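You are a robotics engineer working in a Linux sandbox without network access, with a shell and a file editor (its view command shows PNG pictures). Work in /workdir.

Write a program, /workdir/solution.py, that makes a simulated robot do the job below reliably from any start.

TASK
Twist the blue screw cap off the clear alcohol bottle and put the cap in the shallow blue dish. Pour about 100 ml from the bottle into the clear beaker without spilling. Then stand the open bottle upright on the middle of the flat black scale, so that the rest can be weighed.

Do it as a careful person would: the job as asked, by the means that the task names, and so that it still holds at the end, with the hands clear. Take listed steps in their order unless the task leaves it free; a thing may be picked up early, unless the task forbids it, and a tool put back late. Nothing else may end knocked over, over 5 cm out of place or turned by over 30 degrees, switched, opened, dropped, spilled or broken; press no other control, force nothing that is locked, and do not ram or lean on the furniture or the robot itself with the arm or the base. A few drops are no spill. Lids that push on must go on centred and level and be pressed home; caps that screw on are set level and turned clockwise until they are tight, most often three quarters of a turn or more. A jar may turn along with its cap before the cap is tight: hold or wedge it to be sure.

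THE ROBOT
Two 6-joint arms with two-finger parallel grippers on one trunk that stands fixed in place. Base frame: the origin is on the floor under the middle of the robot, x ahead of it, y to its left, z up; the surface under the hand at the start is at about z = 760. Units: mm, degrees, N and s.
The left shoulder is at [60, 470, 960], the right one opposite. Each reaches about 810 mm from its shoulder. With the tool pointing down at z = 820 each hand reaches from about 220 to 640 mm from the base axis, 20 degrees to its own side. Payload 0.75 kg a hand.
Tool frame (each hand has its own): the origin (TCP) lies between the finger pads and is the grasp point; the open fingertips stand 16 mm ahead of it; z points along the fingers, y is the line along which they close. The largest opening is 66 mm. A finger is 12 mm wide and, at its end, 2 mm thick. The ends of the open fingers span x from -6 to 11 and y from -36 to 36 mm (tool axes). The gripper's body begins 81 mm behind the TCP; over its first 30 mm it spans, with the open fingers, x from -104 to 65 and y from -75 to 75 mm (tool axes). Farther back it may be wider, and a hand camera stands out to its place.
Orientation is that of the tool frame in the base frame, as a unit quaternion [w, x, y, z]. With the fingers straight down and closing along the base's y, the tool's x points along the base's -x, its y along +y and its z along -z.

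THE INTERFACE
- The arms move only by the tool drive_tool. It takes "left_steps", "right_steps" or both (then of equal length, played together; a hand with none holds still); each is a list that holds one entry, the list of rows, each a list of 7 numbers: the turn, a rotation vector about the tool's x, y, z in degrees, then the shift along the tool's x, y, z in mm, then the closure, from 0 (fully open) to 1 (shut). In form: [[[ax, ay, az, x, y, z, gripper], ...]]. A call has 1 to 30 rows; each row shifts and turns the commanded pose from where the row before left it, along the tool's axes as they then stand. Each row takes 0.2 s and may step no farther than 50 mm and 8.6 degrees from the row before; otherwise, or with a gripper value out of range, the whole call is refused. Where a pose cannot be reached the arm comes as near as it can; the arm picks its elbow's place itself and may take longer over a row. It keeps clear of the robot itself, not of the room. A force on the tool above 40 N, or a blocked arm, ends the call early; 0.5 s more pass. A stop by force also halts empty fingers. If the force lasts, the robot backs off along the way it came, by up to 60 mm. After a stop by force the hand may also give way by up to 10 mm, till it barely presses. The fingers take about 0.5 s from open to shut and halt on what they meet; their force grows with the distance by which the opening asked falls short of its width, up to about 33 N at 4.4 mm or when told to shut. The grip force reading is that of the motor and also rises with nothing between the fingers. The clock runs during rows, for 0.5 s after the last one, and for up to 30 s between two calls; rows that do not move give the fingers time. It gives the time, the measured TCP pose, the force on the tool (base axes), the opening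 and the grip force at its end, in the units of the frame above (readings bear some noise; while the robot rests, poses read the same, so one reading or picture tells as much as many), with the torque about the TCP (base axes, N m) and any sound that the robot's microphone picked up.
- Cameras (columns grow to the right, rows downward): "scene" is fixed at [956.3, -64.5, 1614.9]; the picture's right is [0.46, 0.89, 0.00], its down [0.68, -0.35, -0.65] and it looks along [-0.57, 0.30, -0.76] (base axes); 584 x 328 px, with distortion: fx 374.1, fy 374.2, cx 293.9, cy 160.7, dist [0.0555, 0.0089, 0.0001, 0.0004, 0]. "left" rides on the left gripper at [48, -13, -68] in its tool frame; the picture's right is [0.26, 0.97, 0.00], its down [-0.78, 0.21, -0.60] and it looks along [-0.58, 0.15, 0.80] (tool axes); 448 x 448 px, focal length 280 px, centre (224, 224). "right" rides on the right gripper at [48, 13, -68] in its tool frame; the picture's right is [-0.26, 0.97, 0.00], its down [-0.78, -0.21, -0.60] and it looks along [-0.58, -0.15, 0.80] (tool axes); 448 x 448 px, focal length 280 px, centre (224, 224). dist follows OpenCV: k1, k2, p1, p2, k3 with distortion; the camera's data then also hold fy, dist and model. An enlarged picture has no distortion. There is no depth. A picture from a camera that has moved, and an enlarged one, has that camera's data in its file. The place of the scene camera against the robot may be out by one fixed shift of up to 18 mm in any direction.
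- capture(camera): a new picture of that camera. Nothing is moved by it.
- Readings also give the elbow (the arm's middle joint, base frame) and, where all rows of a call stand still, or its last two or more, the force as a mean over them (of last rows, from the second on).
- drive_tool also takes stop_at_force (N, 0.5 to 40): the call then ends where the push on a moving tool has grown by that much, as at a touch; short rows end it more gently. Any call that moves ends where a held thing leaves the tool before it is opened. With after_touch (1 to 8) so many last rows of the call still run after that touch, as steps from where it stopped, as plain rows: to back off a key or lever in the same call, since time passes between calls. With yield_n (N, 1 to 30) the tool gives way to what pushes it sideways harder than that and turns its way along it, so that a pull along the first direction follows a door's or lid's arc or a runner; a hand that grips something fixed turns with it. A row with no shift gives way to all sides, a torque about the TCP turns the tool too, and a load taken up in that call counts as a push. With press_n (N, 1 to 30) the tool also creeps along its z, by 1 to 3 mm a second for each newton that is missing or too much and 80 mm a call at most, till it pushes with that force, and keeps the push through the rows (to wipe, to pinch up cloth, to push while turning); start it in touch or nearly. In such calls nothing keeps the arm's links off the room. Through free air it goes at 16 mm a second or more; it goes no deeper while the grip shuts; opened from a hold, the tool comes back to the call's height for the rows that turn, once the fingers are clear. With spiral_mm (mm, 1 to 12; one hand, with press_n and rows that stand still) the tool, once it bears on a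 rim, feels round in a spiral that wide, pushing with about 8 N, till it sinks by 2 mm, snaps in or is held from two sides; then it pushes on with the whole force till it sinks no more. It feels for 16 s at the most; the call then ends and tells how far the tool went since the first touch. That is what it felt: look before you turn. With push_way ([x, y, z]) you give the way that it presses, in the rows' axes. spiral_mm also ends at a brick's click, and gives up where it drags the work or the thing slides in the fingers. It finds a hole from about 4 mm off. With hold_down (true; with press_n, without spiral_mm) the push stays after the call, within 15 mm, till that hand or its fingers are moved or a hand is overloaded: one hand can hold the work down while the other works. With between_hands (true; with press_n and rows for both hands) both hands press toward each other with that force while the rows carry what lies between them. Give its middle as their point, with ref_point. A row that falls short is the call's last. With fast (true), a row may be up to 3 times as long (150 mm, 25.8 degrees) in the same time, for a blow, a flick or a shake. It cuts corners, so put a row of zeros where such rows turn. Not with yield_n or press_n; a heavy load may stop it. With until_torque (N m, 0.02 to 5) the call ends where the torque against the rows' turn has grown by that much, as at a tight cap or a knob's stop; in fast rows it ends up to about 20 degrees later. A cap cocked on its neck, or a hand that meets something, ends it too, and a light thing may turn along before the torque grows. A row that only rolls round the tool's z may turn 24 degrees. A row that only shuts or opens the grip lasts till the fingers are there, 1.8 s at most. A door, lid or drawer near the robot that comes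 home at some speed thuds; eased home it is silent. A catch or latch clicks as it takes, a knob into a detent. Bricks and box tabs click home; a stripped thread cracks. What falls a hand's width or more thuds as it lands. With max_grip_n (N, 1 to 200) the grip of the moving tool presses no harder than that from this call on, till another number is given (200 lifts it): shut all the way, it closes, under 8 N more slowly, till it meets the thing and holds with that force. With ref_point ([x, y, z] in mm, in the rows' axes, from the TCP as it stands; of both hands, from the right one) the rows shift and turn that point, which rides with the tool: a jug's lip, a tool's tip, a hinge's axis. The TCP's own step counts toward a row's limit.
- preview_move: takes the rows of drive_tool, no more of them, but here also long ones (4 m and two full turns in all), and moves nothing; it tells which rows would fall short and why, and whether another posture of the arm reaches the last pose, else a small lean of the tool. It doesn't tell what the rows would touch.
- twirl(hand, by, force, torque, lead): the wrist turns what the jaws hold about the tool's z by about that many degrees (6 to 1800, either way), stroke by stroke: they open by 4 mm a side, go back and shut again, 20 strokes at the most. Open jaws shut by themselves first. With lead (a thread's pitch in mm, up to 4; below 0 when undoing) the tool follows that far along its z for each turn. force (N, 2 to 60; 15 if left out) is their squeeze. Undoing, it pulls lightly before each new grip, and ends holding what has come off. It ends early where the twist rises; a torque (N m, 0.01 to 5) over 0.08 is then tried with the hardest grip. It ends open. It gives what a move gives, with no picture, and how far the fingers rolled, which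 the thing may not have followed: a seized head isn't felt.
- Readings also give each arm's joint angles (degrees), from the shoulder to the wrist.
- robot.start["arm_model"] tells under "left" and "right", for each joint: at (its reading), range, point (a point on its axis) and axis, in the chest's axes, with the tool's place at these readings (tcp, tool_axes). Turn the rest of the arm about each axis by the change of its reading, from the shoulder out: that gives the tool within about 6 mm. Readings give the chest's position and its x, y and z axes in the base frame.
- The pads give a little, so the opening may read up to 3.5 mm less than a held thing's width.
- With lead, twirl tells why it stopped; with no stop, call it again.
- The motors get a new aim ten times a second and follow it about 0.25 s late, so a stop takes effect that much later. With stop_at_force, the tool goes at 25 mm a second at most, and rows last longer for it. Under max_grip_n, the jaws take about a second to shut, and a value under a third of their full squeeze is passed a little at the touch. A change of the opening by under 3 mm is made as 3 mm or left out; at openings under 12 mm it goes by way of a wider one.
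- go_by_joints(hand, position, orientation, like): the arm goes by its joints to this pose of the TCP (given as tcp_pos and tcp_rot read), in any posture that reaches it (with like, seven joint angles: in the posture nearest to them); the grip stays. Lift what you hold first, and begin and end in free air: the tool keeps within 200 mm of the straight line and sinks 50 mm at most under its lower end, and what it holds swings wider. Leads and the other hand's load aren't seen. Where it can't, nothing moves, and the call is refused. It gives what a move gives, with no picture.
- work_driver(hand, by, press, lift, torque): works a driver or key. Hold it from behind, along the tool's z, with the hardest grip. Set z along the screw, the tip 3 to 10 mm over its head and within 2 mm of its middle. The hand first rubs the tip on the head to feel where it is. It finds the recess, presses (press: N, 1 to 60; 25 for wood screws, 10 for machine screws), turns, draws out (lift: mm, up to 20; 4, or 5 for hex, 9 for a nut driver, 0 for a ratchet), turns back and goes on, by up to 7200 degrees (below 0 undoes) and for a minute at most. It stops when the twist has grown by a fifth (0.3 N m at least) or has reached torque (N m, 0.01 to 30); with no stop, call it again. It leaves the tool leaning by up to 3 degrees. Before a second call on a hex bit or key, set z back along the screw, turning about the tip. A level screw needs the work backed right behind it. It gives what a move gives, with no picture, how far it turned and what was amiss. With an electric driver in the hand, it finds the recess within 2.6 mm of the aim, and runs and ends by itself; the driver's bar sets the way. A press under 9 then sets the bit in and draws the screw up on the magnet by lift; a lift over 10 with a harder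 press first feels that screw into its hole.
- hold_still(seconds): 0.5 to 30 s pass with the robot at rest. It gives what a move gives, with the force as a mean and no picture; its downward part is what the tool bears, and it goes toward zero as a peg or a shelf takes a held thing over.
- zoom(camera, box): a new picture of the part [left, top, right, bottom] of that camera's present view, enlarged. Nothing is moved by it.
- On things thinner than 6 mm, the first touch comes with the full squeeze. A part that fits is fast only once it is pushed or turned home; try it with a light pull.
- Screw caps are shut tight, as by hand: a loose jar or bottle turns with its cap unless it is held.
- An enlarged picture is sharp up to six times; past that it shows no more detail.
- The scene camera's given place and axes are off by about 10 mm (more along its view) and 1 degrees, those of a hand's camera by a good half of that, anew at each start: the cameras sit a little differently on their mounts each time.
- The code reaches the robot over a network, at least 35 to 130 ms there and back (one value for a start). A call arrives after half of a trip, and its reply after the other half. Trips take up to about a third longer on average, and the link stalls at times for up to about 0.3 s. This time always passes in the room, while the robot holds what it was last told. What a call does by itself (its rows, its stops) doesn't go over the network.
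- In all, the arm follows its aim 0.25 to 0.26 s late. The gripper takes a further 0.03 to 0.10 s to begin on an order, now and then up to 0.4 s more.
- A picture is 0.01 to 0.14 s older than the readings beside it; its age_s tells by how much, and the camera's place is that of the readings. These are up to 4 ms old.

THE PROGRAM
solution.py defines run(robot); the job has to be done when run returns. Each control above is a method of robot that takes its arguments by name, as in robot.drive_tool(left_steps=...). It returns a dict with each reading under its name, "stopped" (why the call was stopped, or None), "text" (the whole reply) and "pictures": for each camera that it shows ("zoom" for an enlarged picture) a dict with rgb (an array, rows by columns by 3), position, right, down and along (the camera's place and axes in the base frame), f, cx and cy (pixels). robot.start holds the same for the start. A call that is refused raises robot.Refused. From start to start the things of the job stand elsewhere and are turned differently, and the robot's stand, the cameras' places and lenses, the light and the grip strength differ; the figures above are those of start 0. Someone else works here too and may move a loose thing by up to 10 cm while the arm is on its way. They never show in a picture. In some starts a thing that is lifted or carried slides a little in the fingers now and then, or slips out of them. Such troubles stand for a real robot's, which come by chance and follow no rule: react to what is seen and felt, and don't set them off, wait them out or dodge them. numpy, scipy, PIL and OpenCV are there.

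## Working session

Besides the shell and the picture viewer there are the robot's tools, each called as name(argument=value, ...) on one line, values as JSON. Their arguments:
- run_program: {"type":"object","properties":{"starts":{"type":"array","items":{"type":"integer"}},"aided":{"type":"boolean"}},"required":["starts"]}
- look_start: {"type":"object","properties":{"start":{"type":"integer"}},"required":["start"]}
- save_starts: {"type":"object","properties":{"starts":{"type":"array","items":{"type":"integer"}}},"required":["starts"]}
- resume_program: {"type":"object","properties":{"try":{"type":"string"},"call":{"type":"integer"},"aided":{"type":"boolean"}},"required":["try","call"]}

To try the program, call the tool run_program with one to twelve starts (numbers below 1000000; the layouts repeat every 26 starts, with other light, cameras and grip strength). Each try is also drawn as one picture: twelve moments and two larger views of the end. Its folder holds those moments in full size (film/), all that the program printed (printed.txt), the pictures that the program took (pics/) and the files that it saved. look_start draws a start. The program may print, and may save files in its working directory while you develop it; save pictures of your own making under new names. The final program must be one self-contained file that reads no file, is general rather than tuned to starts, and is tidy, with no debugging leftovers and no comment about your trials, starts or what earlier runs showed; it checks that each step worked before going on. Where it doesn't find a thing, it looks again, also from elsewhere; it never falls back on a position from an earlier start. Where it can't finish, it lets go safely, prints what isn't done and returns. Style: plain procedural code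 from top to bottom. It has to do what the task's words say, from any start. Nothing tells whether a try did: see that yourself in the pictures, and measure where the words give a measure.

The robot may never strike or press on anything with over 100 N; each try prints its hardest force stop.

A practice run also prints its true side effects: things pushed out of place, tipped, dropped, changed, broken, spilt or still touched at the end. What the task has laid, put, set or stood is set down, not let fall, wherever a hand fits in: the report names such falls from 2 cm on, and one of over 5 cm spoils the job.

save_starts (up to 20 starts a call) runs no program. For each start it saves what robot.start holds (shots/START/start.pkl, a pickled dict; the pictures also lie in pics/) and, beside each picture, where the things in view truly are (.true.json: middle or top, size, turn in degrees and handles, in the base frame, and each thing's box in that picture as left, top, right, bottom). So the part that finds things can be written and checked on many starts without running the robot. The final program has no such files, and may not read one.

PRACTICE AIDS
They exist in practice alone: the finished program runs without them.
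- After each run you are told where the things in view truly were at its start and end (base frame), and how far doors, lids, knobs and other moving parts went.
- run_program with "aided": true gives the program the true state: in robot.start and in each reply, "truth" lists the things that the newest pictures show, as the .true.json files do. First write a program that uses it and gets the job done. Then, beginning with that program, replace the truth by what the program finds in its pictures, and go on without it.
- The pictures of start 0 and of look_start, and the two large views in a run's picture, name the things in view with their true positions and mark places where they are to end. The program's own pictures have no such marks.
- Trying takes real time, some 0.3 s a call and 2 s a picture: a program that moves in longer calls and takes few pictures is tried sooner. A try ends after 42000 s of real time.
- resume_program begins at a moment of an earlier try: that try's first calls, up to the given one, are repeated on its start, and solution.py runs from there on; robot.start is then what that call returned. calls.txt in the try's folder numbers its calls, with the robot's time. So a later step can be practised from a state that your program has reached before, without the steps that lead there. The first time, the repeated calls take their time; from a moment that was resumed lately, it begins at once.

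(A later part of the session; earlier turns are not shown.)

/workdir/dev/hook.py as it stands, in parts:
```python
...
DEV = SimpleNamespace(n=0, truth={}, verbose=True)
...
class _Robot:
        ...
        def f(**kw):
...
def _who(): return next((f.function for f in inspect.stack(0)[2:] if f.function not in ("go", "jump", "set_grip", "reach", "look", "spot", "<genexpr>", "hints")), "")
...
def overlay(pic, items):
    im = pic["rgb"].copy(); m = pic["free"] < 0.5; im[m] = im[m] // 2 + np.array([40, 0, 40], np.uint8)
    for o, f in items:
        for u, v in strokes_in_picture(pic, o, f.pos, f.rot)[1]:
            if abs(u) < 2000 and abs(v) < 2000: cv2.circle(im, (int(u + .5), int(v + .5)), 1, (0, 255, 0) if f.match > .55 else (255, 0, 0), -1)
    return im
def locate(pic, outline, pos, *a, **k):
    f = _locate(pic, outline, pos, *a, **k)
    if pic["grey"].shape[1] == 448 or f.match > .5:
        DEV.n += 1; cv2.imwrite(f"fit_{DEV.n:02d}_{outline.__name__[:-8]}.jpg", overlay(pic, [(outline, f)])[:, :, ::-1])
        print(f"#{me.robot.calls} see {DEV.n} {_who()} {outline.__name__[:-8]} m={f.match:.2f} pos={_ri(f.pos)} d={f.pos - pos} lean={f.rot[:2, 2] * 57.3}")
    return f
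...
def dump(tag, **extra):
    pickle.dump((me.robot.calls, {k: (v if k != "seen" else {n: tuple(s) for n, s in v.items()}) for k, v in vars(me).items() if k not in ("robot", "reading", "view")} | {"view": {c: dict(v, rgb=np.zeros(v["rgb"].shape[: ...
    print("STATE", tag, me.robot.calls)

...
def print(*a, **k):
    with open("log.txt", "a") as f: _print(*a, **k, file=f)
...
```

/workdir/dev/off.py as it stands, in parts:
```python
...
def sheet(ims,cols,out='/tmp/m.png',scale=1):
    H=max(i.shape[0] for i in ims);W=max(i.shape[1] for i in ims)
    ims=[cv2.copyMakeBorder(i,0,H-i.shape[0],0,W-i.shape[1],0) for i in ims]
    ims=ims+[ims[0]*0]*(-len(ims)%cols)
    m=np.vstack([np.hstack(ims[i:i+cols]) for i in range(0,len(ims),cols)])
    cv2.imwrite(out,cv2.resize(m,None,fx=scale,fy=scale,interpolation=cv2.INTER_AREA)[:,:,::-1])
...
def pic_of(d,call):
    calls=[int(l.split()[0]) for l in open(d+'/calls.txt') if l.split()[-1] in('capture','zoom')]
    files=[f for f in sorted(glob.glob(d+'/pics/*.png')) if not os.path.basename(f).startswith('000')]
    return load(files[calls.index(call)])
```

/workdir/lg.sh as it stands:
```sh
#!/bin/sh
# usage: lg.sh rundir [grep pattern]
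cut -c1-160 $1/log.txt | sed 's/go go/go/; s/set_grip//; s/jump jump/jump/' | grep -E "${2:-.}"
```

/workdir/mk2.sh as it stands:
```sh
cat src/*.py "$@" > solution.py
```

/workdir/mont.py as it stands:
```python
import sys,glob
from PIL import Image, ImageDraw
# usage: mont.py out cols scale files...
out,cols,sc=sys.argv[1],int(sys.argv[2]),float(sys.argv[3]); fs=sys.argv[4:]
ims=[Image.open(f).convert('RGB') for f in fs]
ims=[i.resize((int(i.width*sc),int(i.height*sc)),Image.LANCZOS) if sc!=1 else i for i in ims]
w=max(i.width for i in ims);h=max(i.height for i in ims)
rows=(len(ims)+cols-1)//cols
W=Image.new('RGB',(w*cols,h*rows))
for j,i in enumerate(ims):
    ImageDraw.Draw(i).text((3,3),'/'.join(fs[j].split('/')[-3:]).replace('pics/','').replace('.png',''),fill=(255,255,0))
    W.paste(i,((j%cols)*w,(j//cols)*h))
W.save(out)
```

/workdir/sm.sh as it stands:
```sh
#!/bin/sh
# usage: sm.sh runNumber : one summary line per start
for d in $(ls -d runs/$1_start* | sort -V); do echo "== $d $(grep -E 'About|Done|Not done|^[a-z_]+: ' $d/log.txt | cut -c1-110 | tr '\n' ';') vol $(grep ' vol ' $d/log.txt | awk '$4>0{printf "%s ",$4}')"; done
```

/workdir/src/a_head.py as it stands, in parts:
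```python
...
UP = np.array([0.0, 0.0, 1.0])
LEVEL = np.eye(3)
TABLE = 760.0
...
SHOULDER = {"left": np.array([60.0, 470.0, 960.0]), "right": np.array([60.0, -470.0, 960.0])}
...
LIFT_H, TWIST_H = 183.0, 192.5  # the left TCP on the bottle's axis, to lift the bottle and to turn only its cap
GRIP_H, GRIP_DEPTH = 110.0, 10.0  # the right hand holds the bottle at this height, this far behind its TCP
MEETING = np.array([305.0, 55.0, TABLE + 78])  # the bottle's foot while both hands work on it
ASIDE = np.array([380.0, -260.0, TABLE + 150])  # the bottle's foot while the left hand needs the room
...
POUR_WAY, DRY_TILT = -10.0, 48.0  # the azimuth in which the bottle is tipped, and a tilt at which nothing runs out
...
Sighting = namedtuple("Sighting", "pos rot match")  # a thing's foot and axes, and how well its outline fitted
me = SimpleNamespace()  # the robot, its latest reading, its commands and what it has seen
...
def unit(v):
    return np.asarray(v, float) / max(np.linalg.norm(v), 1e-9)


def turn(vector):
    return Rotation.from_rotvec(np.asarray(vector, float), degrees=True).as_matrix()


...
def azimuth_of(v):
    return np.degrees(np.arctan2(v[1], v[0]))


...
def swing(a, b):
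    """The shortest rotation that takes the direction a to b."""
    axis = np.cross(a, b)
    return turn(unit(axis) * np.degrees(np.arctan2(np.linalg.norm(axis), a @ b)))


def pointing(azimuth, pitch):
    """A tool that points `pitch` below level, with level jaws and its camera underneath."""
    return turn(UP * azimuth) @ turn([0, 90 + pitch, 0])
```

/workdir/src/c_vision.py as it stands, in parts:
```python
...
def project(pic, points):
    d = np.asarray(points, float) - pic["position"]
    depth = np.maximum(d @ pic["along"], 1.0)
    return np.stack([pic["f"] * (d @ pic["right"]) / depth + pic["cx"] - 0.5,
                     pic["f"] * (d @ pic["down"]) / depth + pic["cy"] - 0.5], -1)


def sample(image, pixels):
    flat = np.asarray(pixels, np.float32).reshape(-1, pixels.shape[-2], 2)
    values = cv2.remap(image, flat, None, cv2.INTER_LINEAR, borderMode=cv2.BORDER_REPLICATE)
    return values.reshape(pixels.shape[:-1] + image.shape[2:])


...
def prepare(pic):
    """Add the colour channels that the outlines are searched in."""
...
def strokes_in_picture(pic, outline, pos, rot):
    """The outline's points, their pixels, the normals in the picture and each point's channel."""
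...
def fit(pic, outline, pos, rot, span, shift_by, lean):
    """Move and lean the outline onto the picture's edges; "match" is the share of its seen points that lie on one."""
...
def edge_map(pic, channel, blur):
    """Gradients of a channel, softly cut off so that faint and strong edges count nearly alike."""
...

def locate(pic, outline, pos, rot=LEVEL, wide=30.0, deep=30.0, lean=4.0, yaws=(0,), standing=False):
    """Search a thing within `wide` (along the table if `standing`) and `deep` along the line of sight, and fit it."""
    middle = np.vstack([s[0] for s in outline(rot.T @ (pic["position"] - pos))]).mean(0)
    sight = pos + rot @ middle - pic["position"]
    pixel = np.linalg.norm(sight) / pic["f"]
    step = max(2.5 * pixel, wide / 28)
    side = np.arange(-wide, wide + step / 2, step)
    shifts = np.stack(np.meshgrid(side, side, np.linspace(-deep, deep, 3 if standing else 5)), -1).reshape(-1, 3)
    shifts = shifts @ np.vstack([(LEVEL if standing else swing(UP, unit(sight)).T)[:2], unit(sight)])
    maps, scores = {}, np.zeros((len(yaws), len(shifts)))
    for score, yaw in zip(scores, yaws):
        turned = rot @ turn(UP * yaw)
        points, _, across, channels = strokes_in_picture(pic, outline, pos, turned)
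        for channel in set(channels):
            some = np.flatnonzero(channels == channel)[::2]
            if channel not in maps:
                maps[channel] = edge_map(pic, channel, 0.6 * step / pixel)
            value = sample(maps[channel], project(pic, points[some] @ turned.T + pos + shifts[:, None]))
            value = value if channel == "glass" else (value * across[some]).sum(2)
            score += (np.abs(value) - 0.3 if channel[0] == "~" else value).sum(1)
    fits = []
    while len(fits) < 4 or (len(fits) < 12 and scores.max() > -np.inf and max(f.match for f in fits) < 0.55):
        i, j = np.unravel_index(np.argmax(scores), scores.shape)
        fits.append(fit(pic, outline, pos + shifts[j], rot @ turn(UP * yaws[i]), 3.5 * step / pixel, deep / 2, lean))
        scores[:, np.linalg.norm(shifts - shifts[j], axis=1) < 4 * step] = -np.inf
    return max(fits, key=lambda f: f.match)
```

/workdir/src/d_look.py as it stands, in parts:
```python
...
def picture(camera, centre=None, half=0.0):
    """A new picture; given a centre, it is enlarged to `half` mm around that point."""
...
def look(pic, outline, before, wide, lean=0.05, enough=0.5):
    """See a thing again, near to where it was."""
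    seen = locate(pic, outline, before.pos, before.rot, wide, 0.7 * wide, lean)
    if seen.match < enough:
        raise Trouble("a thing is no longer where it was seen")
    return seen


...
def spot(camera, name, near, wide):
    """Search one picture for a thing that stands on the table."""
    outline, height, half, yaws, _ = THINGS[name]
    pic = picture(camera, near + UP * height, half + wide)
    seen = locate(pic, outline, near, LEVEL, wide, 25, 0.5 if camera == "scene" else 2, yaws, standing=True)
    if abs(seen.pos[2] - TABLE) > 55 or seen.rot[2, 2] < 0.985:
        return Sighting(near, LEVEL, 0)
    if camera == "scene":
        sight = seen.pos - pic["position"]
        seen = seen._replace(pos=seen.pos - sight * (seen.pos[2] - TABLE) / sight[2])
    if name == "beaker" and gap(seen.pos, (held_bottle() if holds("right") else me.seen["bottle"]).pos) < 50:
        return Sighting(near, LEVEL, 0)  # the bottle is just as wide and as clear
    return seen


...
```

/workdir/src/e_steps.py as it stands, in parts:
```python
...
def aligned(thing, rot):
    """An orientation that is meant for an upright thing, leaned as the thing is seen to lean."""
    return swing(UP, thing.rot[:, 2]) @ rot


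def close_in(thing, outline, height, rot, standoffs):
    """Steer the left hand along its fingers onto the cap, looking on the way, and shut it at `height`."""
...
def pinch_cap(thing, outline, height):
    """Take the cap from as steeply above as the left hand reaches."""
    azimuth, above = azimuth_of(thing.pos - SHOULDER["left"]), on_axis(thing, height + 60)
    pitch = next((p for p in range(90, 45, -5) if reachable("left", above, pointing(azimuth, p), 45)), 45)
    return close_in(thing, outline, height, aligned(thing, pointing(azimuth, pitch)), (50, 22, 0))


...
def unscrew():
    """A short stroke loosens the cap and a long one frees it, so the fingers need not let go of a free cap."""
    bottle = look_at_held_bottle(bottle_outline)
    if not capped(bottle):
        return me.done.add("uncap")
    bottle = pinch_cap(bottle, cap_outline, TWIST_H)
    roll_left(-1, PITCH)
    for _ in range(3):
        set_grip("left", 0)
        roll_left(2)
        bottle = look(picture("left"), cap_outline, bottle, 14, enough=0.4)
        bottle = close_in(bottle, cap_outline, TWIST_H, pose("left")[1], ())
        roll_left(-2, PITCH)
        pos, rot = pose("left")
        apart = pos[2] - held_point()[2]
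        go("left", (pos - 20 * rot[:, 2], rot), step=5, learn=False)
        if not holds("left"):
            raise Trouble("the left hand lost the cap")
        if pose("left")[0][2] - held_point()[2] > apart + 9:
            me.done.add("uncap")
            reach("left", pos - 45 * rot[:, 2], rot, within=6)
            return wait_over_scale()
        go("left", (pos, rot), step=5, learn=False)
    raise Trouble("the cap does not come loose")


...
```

```bash
cd /workdir; ./sm.sh 037; ./lg.sh runs/037_start109 | sed -n '/STEP pour/,$p' | head -50; python3 mont.py /tmp/m.png 4 0.6 runs/037_start*/display.jpg
```

```text
== runs/037_start102 About 99 ml are in the beaker.;Done.; vol 26 37 42 57 77 78 89 89 97 97 99 
== runs/037_start103 About 101 ml are in the beaker.;Done.; vol 27 39 63 63 70 71 77 95 101 
== runs/037_start107 About 100 ml are in the beaker.;Done.; vol 27 56 52 60 67 78 95 100 
== runs/037_start109 pour: a thing is no longer where it was seen;pour: a thing is no longer where it was seen;About 103 ml are in the beaker.;Done.; vol 46 66 74 78 83 90 100 103 
STEP pour
STATE 104_pour 104
#105 jump look_from_above t=141 l [ 449   68 1054] miss=[ -1   4 -10] 1.6 F=[-18  16 -11] w=66.0 alco[442 -13 902]/6 lid[594  75 772]/0
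#106 see 35 find beaker m=0.89 pos=[570 -65 767] d=[-4.7  2.2  2.6] lean=[4.1 4.8]
#107 go watch t=144 l [492  71 953] miss=[2 0 2] 0.4 F=[-4  2 -1] w=66.0 alco[442 -13 902]/6 lid[594  75 772]/0
#108 see 36 see_beaker beaker m=0.80 pos=[586 -68 766] d=[15.9 -3.3 -0.4] lean=[5.8 6.5]
#109 go pour t=148 r [508 -27 921] miss=[-1  1 -3] 0.8 F=[-1 -1 -1] w=59.8 alco[484 -30 910]/40 lid[594  75 772]/0
#110 see 37 see_held_bottle open m=0.33 pos=[428 -37 857] d=[17.1 -9.  11.1] lean=[40.9  6.4]
pour: a thing is no longer where it was seen
MISHAP
STEP back_off
STATE 110_back_off 110
#111 go back_off t=150 l [492  71 953] miss=[0 0 0] 0.1 F=[ 0  1 -1] w=66.0 alco[484 -30 911]/40 lid[594  75 772]/0
#112 go back_off t=152 r [508 -27 922] miss=[0 0 1] 0.5 F=[ 1  2 -1] w=59.8 alco[485 -30 911]/39 lid[594  75 772]/0
#113 go leave_beaker t=154 r [482 -19 939] miss=[ 1  0 -6] 0.5 F=[ 6  6 -3] w=59.8 alco[462 -23 927]/23 lid[594  75 772]/0
#114 go wait_over_scale t=156 r [459 -13 912] miss=[ 2 -2 -1] 0.4 F=[-1 -3 -4] w=59.8 alco[442 -16 898]/6 lid[594  75 772]/0
#115 grip0 back_off t=157 l [492  71 953] miss=[0 0 0] 0.0 F=[0 0 0] w=66.0 alco[442 -16 898]/6 lid[594  75 772]/0
#116 go raise_left t=159 l [ 475  120 1038] miss=[ 0  0 -2] 0.5 F=[ 2 -3 -1] w=66.0 alco[442 -16 898]/6 lid[594  75 772]/0
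#117 jump back_off t=160 r [459 -13 912] miss=[ -2  -4 -30] 3.6 F=[ 1  0 -2] w=59.8 alco[442 -15 899]/6 lid[594  75 772]/0
STEP pour
STATE 117_pour 117
#118 jump look_from_above t=161 l [ 461   62 1054] miss=[  0   1 -10] 1.0 F=[-20  18 -12] w=66.0 alco[442 -15 899]/6 lid[594  75 772]/0
#119 see 38 find beaker m=0.89 pos=[569 -67 768] d=[-16.8   1.6   1.8] lean=[4.1 5. ]
#120 go watch t=164 l [489  69 953] miss=[ 0 -1  1] 0.3 F=[ 3 -3  1] w=66.0 alco[442 -15 899]/6 lid[594  75 772]/0
#121 see 39 see_beaker beaker m=0.83 pos=[585 -66 767] d=[15.5  0.5 -0.9] lean=[5.6 6.7]
#122 go pour t=168 r [506 -24 923] miss=[ 0  0 -1] 0.4 F=[-3 -3 -2] w=59.8 alco[483 -28 913]/40 lid[594  75 772]/0
#123 see 40 see_held_bottle open m=0.28 pos=[427 -32 854] d=[18.3 -6.6  5.9] lean=[40.2  3.2]
pour: a thing is no longer where it was seen
MISHAP
STEP back_off
STATE 123_back_off 123
#124 go back_off t=170 l [489  69 953] miss=[0 0 0] 0.1 F=[2 0 0] w=66.0 alco[483 -28 913]/40 lid[594  75 772]/0
#125 go back_off t=172 r [506 -24 924] miss=[0 0 0] 0.1 F=[ 5  1 -1] w=59.8 alco[482 -27 914]/40 lid[594  75 772]/0
#126 go leave_beaker t=174 r [479 -16 948] miss=[-1  1  2] 0.6 F=[ 6  3 -2] w=59.8 alco[458 -19 935]/22 lid[594  75 772]/0
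#127 go wait_over_scale t=176 r [458 -11 913] miss=[1 0 1] 0.3 F=[ 1  0 -2] w=59.8 alco[441 -14 899]/6 lid[594  75 772]/0
#128 grip0 back_off t=177 l [489  69 953] miss=[0 0 0] 0.0 F=[0 1 0] w=66.0 alco[441 -14 899]/6 lid[594  75 772]/0
#129 go raise_left t=179 l [ 472  120 1037] miss=[ 0  1 -3] 0.5 F=[ 6 -2  1] w=66.0 alco[441 -14 900]/6 lid[594  75 772]/0
#130 jump back_off t=180 r [458 -11 914] miss=[ -2  -2 -29] 3.6 F=[ 0  1 -2] w=59.8 alco[441 -14 900]/6 lid[594  75 772]/0
STEP pour
STATE 130_pour 130
#131 jump look_from_above t=182 l [ 460   64 1055] miss=[ 0  2 -9] 1.0 F=[-20  19 -11] w=66.0 alco[441 -14 900]/6 lid[594  75 772]/0
#132 see 41 find beaker m=0.98 pos=[571 -68 765] d=[-13.5  -1.9  -2. ] lean=[4.4 4.7]
#133 go watch t=185 l [491  68 949] miss=[0 1 0] 0.3 F=[-1  2 -1] w=66.0 alco[441 -14 900]/6 lid[594  75 772]/0
#134 see 42 see_beaker beaker m=0.82 pos=[586 -67 766] d=[15.1  1.2  0.8] lean=[6.4 5.2]
#135 go pour t=188 r [510 -30 923] miss=[ 0 -1 -2] 0.1 F=[-1  0  0] w=59.8 alco[486 -33 913]/40 lid[594  75 772]/0
#136 see 43 see_held_bottle open m=0.38 pos=[432 -39 860] d=[ 20.  -10.8  11. ] lean=[41.   6.9]
#137 go pour t=191 r [526 -44 901] miss=[-1  1  0] 0.4 F=[ 0 -1 -2] w=59.8 alco[502 -44 891]/42 lid[594  75 772]/0
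#138 see 44 see_held_bottle open m=0.60 pos=[444 -39 842] d=[-0.5 -4.   3.8] lean=[42.5  2.4]
#139 go pour t=193 r [522 -49 893] miss=[-1  1  0] 0.5 F=[-2 -2 -1] w=59.8 alco[496 -47 884]/48 lid[594  75 772]/0
#140 see 45 see_held_bottle open m=0.59 pos=[433 -36 843] d=[ 0.5 -4.   1.1] lean=[46.  -3.2]
```

View /tmp/m.png

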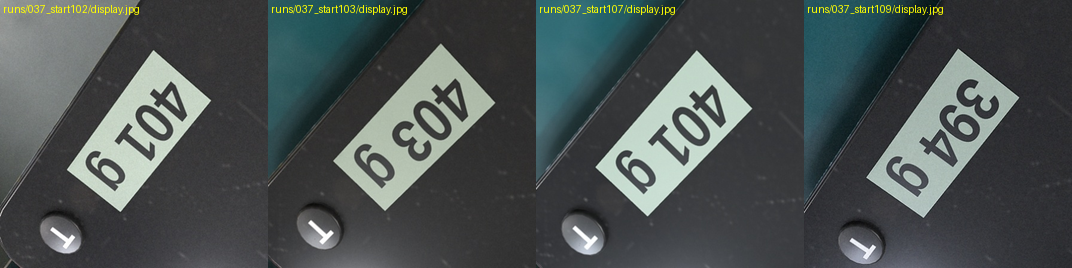

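```bash
cd /workdir; for r in runs/037_start*; do ./lg.sh $r 'see_held_bottle|grip_body .* m=|close_in|unscrew .* m=' | grep ' see ' | awk '{printf "%s:%s ", substr($4,1,5), substr($6,3)}'; echo; done; cd runs/037_start109; python3 ../../mont.py /tmp/m.png 4 0.8 fit_37* fit_40* fit_43* fit_44* fit_45* $(ls ../037_start102/fit_*open* | head -3)
```

```text
close:1.00 close:1.00 close:0.99 grip_:0.63 grip_:0.72 grip_:0.73 grip_:0.63 see_h:0.68 close:0.97 close:0.90 close:0.89 unscr:0.73 see_h:0.63 see_h:0.59 see_h:0.60 see_h:0.59 see_h:0.56 see_h:0.57 
close:0.96 close:1.00 close:1.00 grip_:0.67 grip_:0.56 grip_:0.58 grip_:0.51 see_h:0.68 close:0.97 close:0.74 close:0.86 unscr:0.84 see_h:0.74 see_h:0.61 see_h:0.61 see_h:0.59 see_h:0.58 see_h:0.59 
close:0.97 close:0.91 close:0.93 grip_:0.65 grip_:0.61 grip_:0.68 grip_:0.62 see_h:0.61 close:0.87 close:0.84 close:0.74 unscr:0.89 see_h:0.63 see_h:0.68 see_h:0.68 see_h:0.48 see_h:0.50 see_h:0.51 
close:0.91 close:0.86 close:0.89 grip_:0.66 grip_:0.64 grip_:0.64 grip_:0.56 see_h:0.75 close:1.00 close:0.94 close:0.81 unscr:0.76 see_h:0.33 see_h:0.28 see_h:0.38 see_h:0.60 see_h:0.59 see_h:0.63 see_h:0.56 see_h:0.60 
```

View /tmp/m.png

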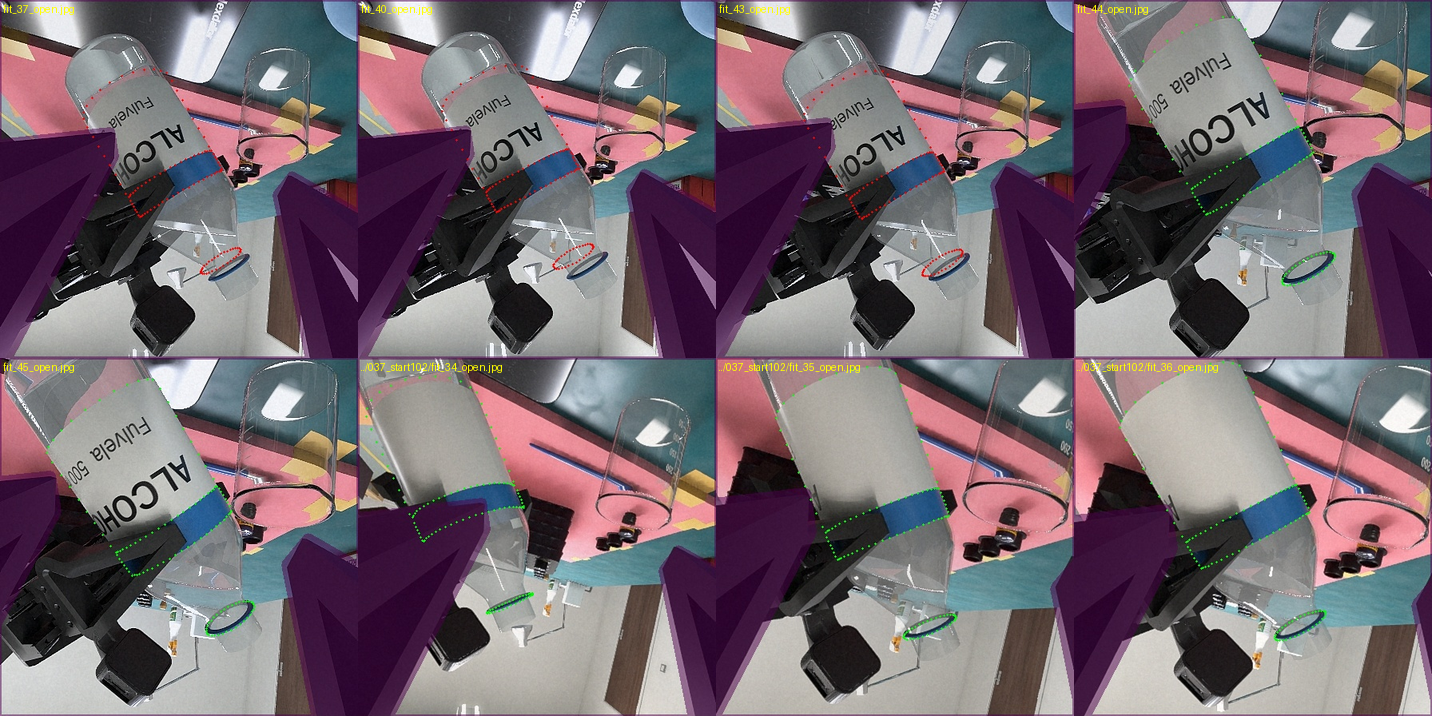

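```bash
cd /workdir; python3 - <<'EOF'
def sub(f, a, b):
    s = open(f).read(); assert s.count(a) == 1, (f, a, s.count(a)); open(f, 'w').write(s.replace(a, b))
C='src/c_vision.py'
s=open(C).read()
i=s.index("def locate")
s=s[:i]+'''def locate(pic, outline, pos, rot=LEVEL, wide=30.0, deep=30.0, lean=4.0, turns=((0, 0, 0),), standing=False):
    """Search a thing within `wide` (along the table if `standing`) and `deep` along the line of sight, and fit it."""
    middle = np.vstack([s[0] for s in outline(rot.T @ (pic["position"] - pos))]).mean(0)
    sight = pos + rot @ middle - pic["position"]
    pixel = np.linalg.norm(sight) / pic["f"]
    step = max(2.5 * pixel, wide / 28)
    side = np.arange(-wide, wide + step / 2, step)
    shifts = np.stack(np.meshgrid(side, side, np.linspace(-deep, deep, 3 if standing else 5)), -1).reshape(-1, 3)
    shifts = shifts @ np.vstack([(LEVEL if standing else swing(UP, unit(sight)).T)[:2], unit(sight)])
    tried = [(pos + rot @ (UP - turn(t)[:, 2]) * middle[2], rot @ turn(t)) for t in turns]
    maps, scores = {}, np.zeros((len(tried), len(shifts)))
    for score, (foot, axes) in zip(scores, tried):
        points, _, across, channels = strokes_in_picture(pic, outline, foot, axes)
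        for channel in set(channels):
            some = np.flatnonzero(channels == channel)[::2]
            if channel not in maps:
                maps[channel] = edge_map(pic, channel, 0.6 * step / pixel)
            value = sample(maps[channel], project(pic, points[some] @ axes.T + foot + shifts[:, None]))
            value = value if channel == "glass" else (value * across[some]).sum(2)
            score += (np.abs(value) - 0.3 if channel[0] == "~" else value).sum(1)
    fits = []
    while len(fits) < 4 or (len(fits) < 10 and max(f.match for f in fits) < 0.5):
        i, j = np.unravel_index(np.argmax(scores), scores.shape)
        fits.append(fit(pic, outline, tried[i][0] + shifts[j], tried[i][1], 3.5 * step / pixel, deep / 2, lean))
        scores[:, np.linalg.norm(shifts - shifts[j], axis=1) < 4 * step] = -np.inf
    return max(fits, key=lambda f: f.match)
'''
open(C,'w').write(s)
D='src/d_look.py'
sub(D, "2, yaws, standing=True)", "2, turns, standing=True)")
sub(D, """    pic = picture(camera, near + UP * height, half + wide)
""", """    pic, turns = picture(camera, near + UP * height, half + wide), [UP * yaw for yaw in yaws]
""")
sub(D, """    seen = locate(pic, outline, before.pos, before.rot, wide, 0.7 * wide, lean)
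""", """    leans = (-5, 0, 5) if lean > 2 and wide > 20 else (0,)
    seen = locate(pic, outline, before.pos, before.rot, wide, 0.7 * wide, lean, [(x, y, 0) for x in leans for y in leans])
""")
H='dev/hook.py'
sub(H, """        print(f"#{me.robot.calls} see""", """        if pic["grey"].shape[1] == 448: pickle.dump(({k: pic[k] for k in ("position", "right", "down", "along", "f", "cx", "cy")}, me.robot.calls, pic["free"] > .5, outline.__name__, pos, a, k, tuple(f), _who()), open(f"see_{DEV.n:02d}.pkl", "wb"))
        print(f"#{me.robot.calls} see""")
EOF
cat > dev/c2.py <<'EOF'
exec(open('/workdir/dev/off.py').read())
import re
r='runs/037_start109'; ims=[]
for call,pos,d,lean in ((110,[428,-37,857],[17.1,-9,11.1],[5.8,6.5]),(123,[427,-32,854],[18.3,-6.6,5.9],[5.6,6.7]),(136,[432,-39,860],[20,-10.8,11],[6.4,5.2])):
    pic=prepare(pic_of(r,call)); n=unit([lean[0]/57.3,lean[1]/57.3,1])
    rot=swing(UP,n)@turn(UP*POUR_WAY)@turn([0,36,0]); prior=Sighting(np.array(pos)-d,rot,1)
    for lean in (2,3):
        t=time.time(); f=look(pic,open_outline,prior,40,lean,enough=0); print(call,lean,f.match,f.pos,f.rot[:,2]*57.3,time.time()-t)
        ims.append(overlay(pic,[(open_outline,f)]))
sheet(ims,6,scale=.6)
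EOF
python3 dev/c2.py
```

```text
110 2 0.2661290322580645 [433.3 -35.6 845.6] [38.7  1.1 42.3] 0.6272745132446289
110 3 0.5887096774193549 [430.8 -41.4 860.2] [40.1 12.1 39.1] 0.7304880619049072
123 2 0.25806451612903225 [426.4 -27.3 852.5] [39.5  1.4 41.5] 0.7081763744354248
123 3 0.4032258064516129 [429.2 -37.8 864.8] [42.2  8.3 37.9] 0.9491076469421387
136 2 0.29838709677419356 [429.5 -31.  856. ] [40.5  1.  40.5] 0.7214186191558838
136 3 0.5080645161290323 [432.8 -43.5 862.9] [41.  10.9 38.5] 0.7793409824371338
```

```bash
cd /workdir; python3 - <<'EOF'
def sub(f, a, b):
    s = open(f).read(); assert s.count(a) == 1, (f, a, s.count(a)); open(f, 'w').write(s.replace(a, b))
D='src/d_look.py'
sub(D, """    leans = (-5, 0, 5) if lean > 2 and wide > 20 else (0,)
    seen = locate(pic, outline, before.pos, before.rot, wide, 0.7 * wide, lean, [(x, y, 0) for x in leans for y in leans])
""", """    leans = range(-10, 11, 5) if lean > 2 and wide > 20 else (0,)
    turns = [(x, y, 0) for x in leans for y in leans]
    seen = locate(pic, outline, before.pos, before.rot, wide, 0.7 * wide, lean, turns)
""")
EOF
python3 dev/c2.py; ./lg.sh runs/037_start103 | sed -n '/STEP take_by_cap/,/STEP place_cap/p' | cut -c1-150
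```

```text
110 2 0.2661290322580645 [433.3 -35.6 845.6] [38.7  1.1 42.3] 0.6014370918273926
110 3 0.5887096774193549 [430.8 -41.4 860.2] [40.1 12.1 39.1] 1.642404317855835
123 2 0.25806451612903225 [426.4 -27.3 852.5] [39.5  1.4 41.5] 0.6808819770812988
123 3 0.4596774193548387 [427.  -35.8 862.8] [40.9 11.  38.6] 1.6539952754974365
136 2 0.29838709677419356 [429.5 -31.  856. ] [40.5  1.  40.5] 0.8021113872528076
136 3 0.5564516129032258 [433.3 -43.6 863.2] [40.8 11.6 38.6] 1.4197649955749512
STEP take_by_cap
STATE 038_take_by_cap 38
#39 jump look_from_above t=38 l [ 314  208 1055] miss=[ 2 -3 -9] 1.7 F=[ 10 -10   7] w=65.9 alco[371 143 854]/0 lid[371 143 943]/0
#40 see 13 find bottle m=0.91 pos=[380 149 763] d=[ 0.9 -0.  -1.3] lean=[-1.4 -0.3]
#41 go close_in t=40 l [375 148 993] miss=[ 0  0 -2] 0.4 F=[-8  8 -6] w=65.9 alco[371 143 854]/0 lid[371 143 943]/0
#42 see 14 close_in cap m=0.96 pos=[378 142 761] d=[-2.  -7.2 -1.4] lean=[-1.4 -0.3]
#43 go close_in t=42 l [374 138 967] miss=[ 1 -2  1] 0.6 F=[ 0 -1 -2] w=65.9 alco[371 143 854]/0 lid[371 143 943]/0
#44 see 15 close_in cap m=1.00 pos=[376 141 761] d=[-1.9 -0.5 -0.6] lean=[-1.4 -0.3]
#45 go close_in t=44 l [371 142 944] miss=[-1  1  0] 0.2 F=[-5  7 -2] w=65.9 alco[371 143 854]/0 lid[371 143 943]/0
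#46 go close_in t=45 l [373 140 943] miss=[1 0 0] 0.1 F=[ 3 -4  0] w=65.9 alco[371 143 854]/0 lid[371 143 943]/0
#47 see 16 close_in cap m=1.00 pos=[375 141 760] d=[-0.8 -0.3 -0.5] lean=[-1.4 -0.3]
#48 go close_in t=47 l [372 140 942] miss=[ 1  0 -2] 0.2 F=[  9 -10   3] w=65.9 alco[371 143 854]/0 lid[371 143 943]/0
#49 go close_in t=48 l [370 140 943] miss=[-1  0  0] 0.1 F=[ 6 -6  2] w=65.9 alco[371 143 854]/0 lid[371 143 943]/0
#50 grip1 close_in t=49 l [370 140 943] miss=[0 0 0] 0.0 F=[ 6 -6  2] w=31.8 alco[370 142 854]/0 lid[370 142 944]/0
STEP hand_over
STATE 050_hand_over 50
#51 go carry_to_meeting t=51 l [371 140 970] miss=[ 1 -1 -3] 0.4 F=[ 4 -4 -7] w=31.8 alco[371 141 881]/0 lid[370 142 971]/0
#52 go carry_to_meeting t=55 l [ 306   55 1023] miss=[1 0 2] 0.2 F=[ 3 -5 -3] w=31.8 alco[306  56 934]/1 lid[ 306   57 1023]/1
#53 jump grip_body t=57 r [ 227 -118 1004] miss=[ 2 -1  0] 0.7 F=[0 1 8] w=65.9 alco[306  56 934]/1 lid[ 306   57 1023]/1
#54 go grip_body t=58 r [253 -57 979] miss=[-1  0 -1] 0.4 F=[-1  0 -5] w=65.9 alco[306  56 934]/1 lid[ 306   57 1023]/1
#55 see 17 grip_body bottle m=0.67 pos=[303  67 862] d=[-2.9 12.2 22.5] lean=[-1.  -4.3]
#56 go grip_body t=61 r [ 274   -2 1017] miss=[1 1 1] 0.2 F=[0 2 0] w=65.9 alco[306  56 934]/1 lid[ 306   57 1024]/1
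#57 see 18 grip_body bottle m=0.56 pos=[304  64 860] d=[ 1.3 -2.4 -2.5] lean=[-1.2 -4. ]
#58 go grip_body t=63 r [ 295   39 1012] miss=[ 0 -1 -2] 0.4 F=[-1  0 -2] w=65.9 alco[307  56 934]/1 lid[ 306   57 1024]/1
#59 go grip_body t=64 r [ 295   39 1014] miss=[ 0 -1 -1] 0.1 F=[-1 -1 -4] w=65.9 alco[307  56 934]/1 lid[ 306   57 1024]/1
#60 see 19 grip_body bottle m=0.58 pos=[304  63 857] d=[-0.2 -1.1 -2.6] lean=[-1.2 -3.9]
#61 go grip_body t=66 r [ 306   61 1009] miss=[ 1 -1 -1] 0.2 F=[ 0  1 -1] w=65.9 alco[307  56 934]/1 lid[ 306   57 1024]/1
#62 see 20 grip_body bottle m=0.51 pos=[303  63 856] d=[-0.6 -0.1 -1.3] lean=[-1.1 -3.8]
#63 go grip_body t=68 r [ 305   62 1002] miss=[ 0  0 -1] 0.3 F=[-3 -5 -3] w=65.9 alco[307  56 934]/1 lid[ 306   57 1024]/1
#64 go grip_body t=69 r [ 305   63 1005] miss=[0 0 1] 0.5 F=[-1 -1  0] w=65.9 alco[307  56 934]/1 lid[ 306   57 1024]/1
#65 go grip_body t=70 r [ 305   63 1004] miss=[0 0 0] 0.2 F=[ 3  7 -1] w=65.9 alco[307  56 934]/1 lid[ 306   57 1024]/1
#66 go grip_body t=73 r [307  63 964] miss=[ 1 -2 -2] 0.6 F=[-1 -4 -3] w=65.9 alco[307  56 935]/1 lid[ 306   57 1024]/1
#67 grip1 grip_body t=74 r [307  63 964] miss=[0 0 0] 0.0 F=[-2 -4  0] w=59.9 alco[306  56 935]/1 lid[ 306   57 1024]/1
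#68 go grip_body t=76 r [307  63 964] miss=[0 0 0] 0.2 F=[-3 -8 -4] w=59.9 alco[307  57 935]/1 lid[ 306   57 1024]/1
#69 grip0 hand_over t=77 l [ 306   55 1024] miss=[0 0 0] 0.0 F=[ 2 -2 -4] w=65.9 alco[307  57 935]/1 lid[ 306   57 1024]/1
#70 go raise_left t=79 l [ 302   56 1087] miss=[-2  1  0] 0.3 F=[ 2 -4  3] w=65.9 alco[307  57 935]/1 lid[ 306   58 1025]/1
STEP unscrew
STATE 070_unscrew 70
#71 go look_at_held_bottle t=81 l [ 272   97 1122] miss=[-2  1  2] 0.1 F=[  8 -12  10] w=65.9 alco[307  57 936]/1 lid[ 306   58 1025]/1
#72 see 21 see_held_bottle bottle m=0.68 pos=[317  56 843] d=[ 8.4 -6.4  2. ] lean=[-2.   0.4]
#74 go close_in t=83 l [ 300   69 1086] miss=[-1  0  2] 0.4 F=[ 3 -6  3] w=65.9 alco[307  57 936]/1 lid[ 306   58 1025]/1
#75 see 22 close_in cap m=0.97 pos=[315  53 845] d=[-1.9 -3.3  1.3] lean=[-2.   0.4]
#76 go close_in t=85 l [ 305   61 1058] miss=[1 1 0] 0.3 F=[ 6 -9  6] w=65.9 alco[307  58 936]/1 lid[ 306   58 1026]/1
#77 see 23 close_in cap m=0.74 pos=[313  53 844] d=[-1.8 -0.2 -0.2] lean=[-2.   0.4]
#78 go close_in t=87 l [ 306   54 1035] miss=[ 0  0 -1] 0.2 F=[  5 -10   5] w=65.9 alco[307  58 936]/1 lid[ 306   58 1026]/1
#79 see 24 close_in cap m=0.86 pos=[312  53 844] d=[-1.   0.1 -0.3] lean=[-2.   0.4]
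#80 go close_in t=88 l [ 304   54 1038] miss=[-1  0  2] 0.3 F=[ 4 -9  4] w=65.9 alco[307  58 937]/1 lid[ 306   58 1026]/1
#81 go close_in t=90 l [ 305   55 1035] miss=[ 0  0 -1] 0.3 F=[0 1 0] w=65.9 alco[307  58 937]/1 lid[ 306   58 1026]/1
#82 grip1 close_in t=91 l [ 305   55 1036] miss=[0 0 0] 0.0 F=[-1  2  1] w=32.2 alco[307  58 937]/1 lid[ 305   58 1026]/1
#83 go roll_left t=97 l [ 307   60 1034] miss=[ 2  4 -3] 1.1 F=[-3  9 -3] w=32.9 alco[308  55 935]/3 lid[ 309   59 1026]/3
#84 grip0 unscrew t=98 l [ 306   58 1034] miss=[0 0 0] 0.0 F=[-2  3 -2] w=65.9 alco[308  55 935]/3 lid[ 308   60 1026]/3
#86 go roll_left t=109 l [ 305   57 1035] miss=[ 0 -1  1] 0.4 F=[ 4 -8  4] w=65.9 alco[307  56 937]/3 lid[ 307   60 1028]/3
#87 see 25 unscrew cap m=0.84 pos=[313  56 846] d=[1.4 3.  1.9] lean=[-2.   0.4]
#88 go close_in t=111 l [ 307   60 1035] miss=[ 1  2 -4] 0.5 F=[-5 11 -8] w=65.9 alco[307  56 937]/3 lid[ 307   60 1028]/3
#89 go close_in t=112 l [ 305   58 1039] miss=[-2  0  0] 0.6 F=[-3  2 -2] w=65.9 alco[307  56 937]/3 lid[ 307   60 1028]/3
#90 go close_in t=113 l [ 306   58 1039] miss=[-1  0  1] 0.0 F=[ 2 -3  2] w=65.9 alco[307  56 937]/3 lid[ 307   60 1028]/3
#91 grip1 close_in t=115 l [ 306   58 1039] miss=[0 0 0] 0.0 F=[ 2 -3  3] w=32.2 alco[307  56 937]/2 lid[ 307   60 1028]/2
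#93 go roll_left t=126 l [ 307   60 1043] miss=[1 2 1] 0.5 F=[ 0  4 -2] w=32.2 alco[308  53 936]/5 lid[ 308   63 1033]/23
#94 go unscrew t=128 l [ 303   62 1060] miss=[-1 -2 -2] 0.2 F=[  7 -14   6] w=32.2 alco[307  54 936]/5 lid[ 304   65 1050]/23
#95 go unscrew t=129 l [ 301   70 1086] miss=[ 1  0 -1] 0.4 F=[-3  6 -7] w=32.2 alco[307  54 937]/5 lid[ 301   72 1075]/23
#96 go wait_over_scale t=132 r [430  -8 938] miss=[-2  1  2] 0.3 F=[-2  0 -4] w=60.7 alco[425 -15 908]/3 lid[ 301   72 1076]/23
STEP place_cap
```

```bash
cd /workdir; python3 - <<'EOF'
def sub(f, a, b):
    s = open(f).read(); assert s.count(a) == 1, (f, a, s.count(a)); open(f, 'w').write(s.replace(a, b))
E='src/e_steps.py'
sub(E, """    bottle = pinch_cap(bottle, cap_outline, TWIST_H)
""", """    along_axis = aligned(bottle, pointing(azimuth_of(bottle.pos - SHOULDER["left"]), 90))
    bottle = close_in(bottle, cap_outline, TWIST_H, along_axis, (45, 20, 0))
""")
sub('src/a_head.py', "[305.0, 55.0, TABLE + 78]", "[305.0, 95.0, TABLE + 80]")
EOF
sh mk2.sh dev/hook.py; python3 -c "import solution"
```

```text
(no output)
```

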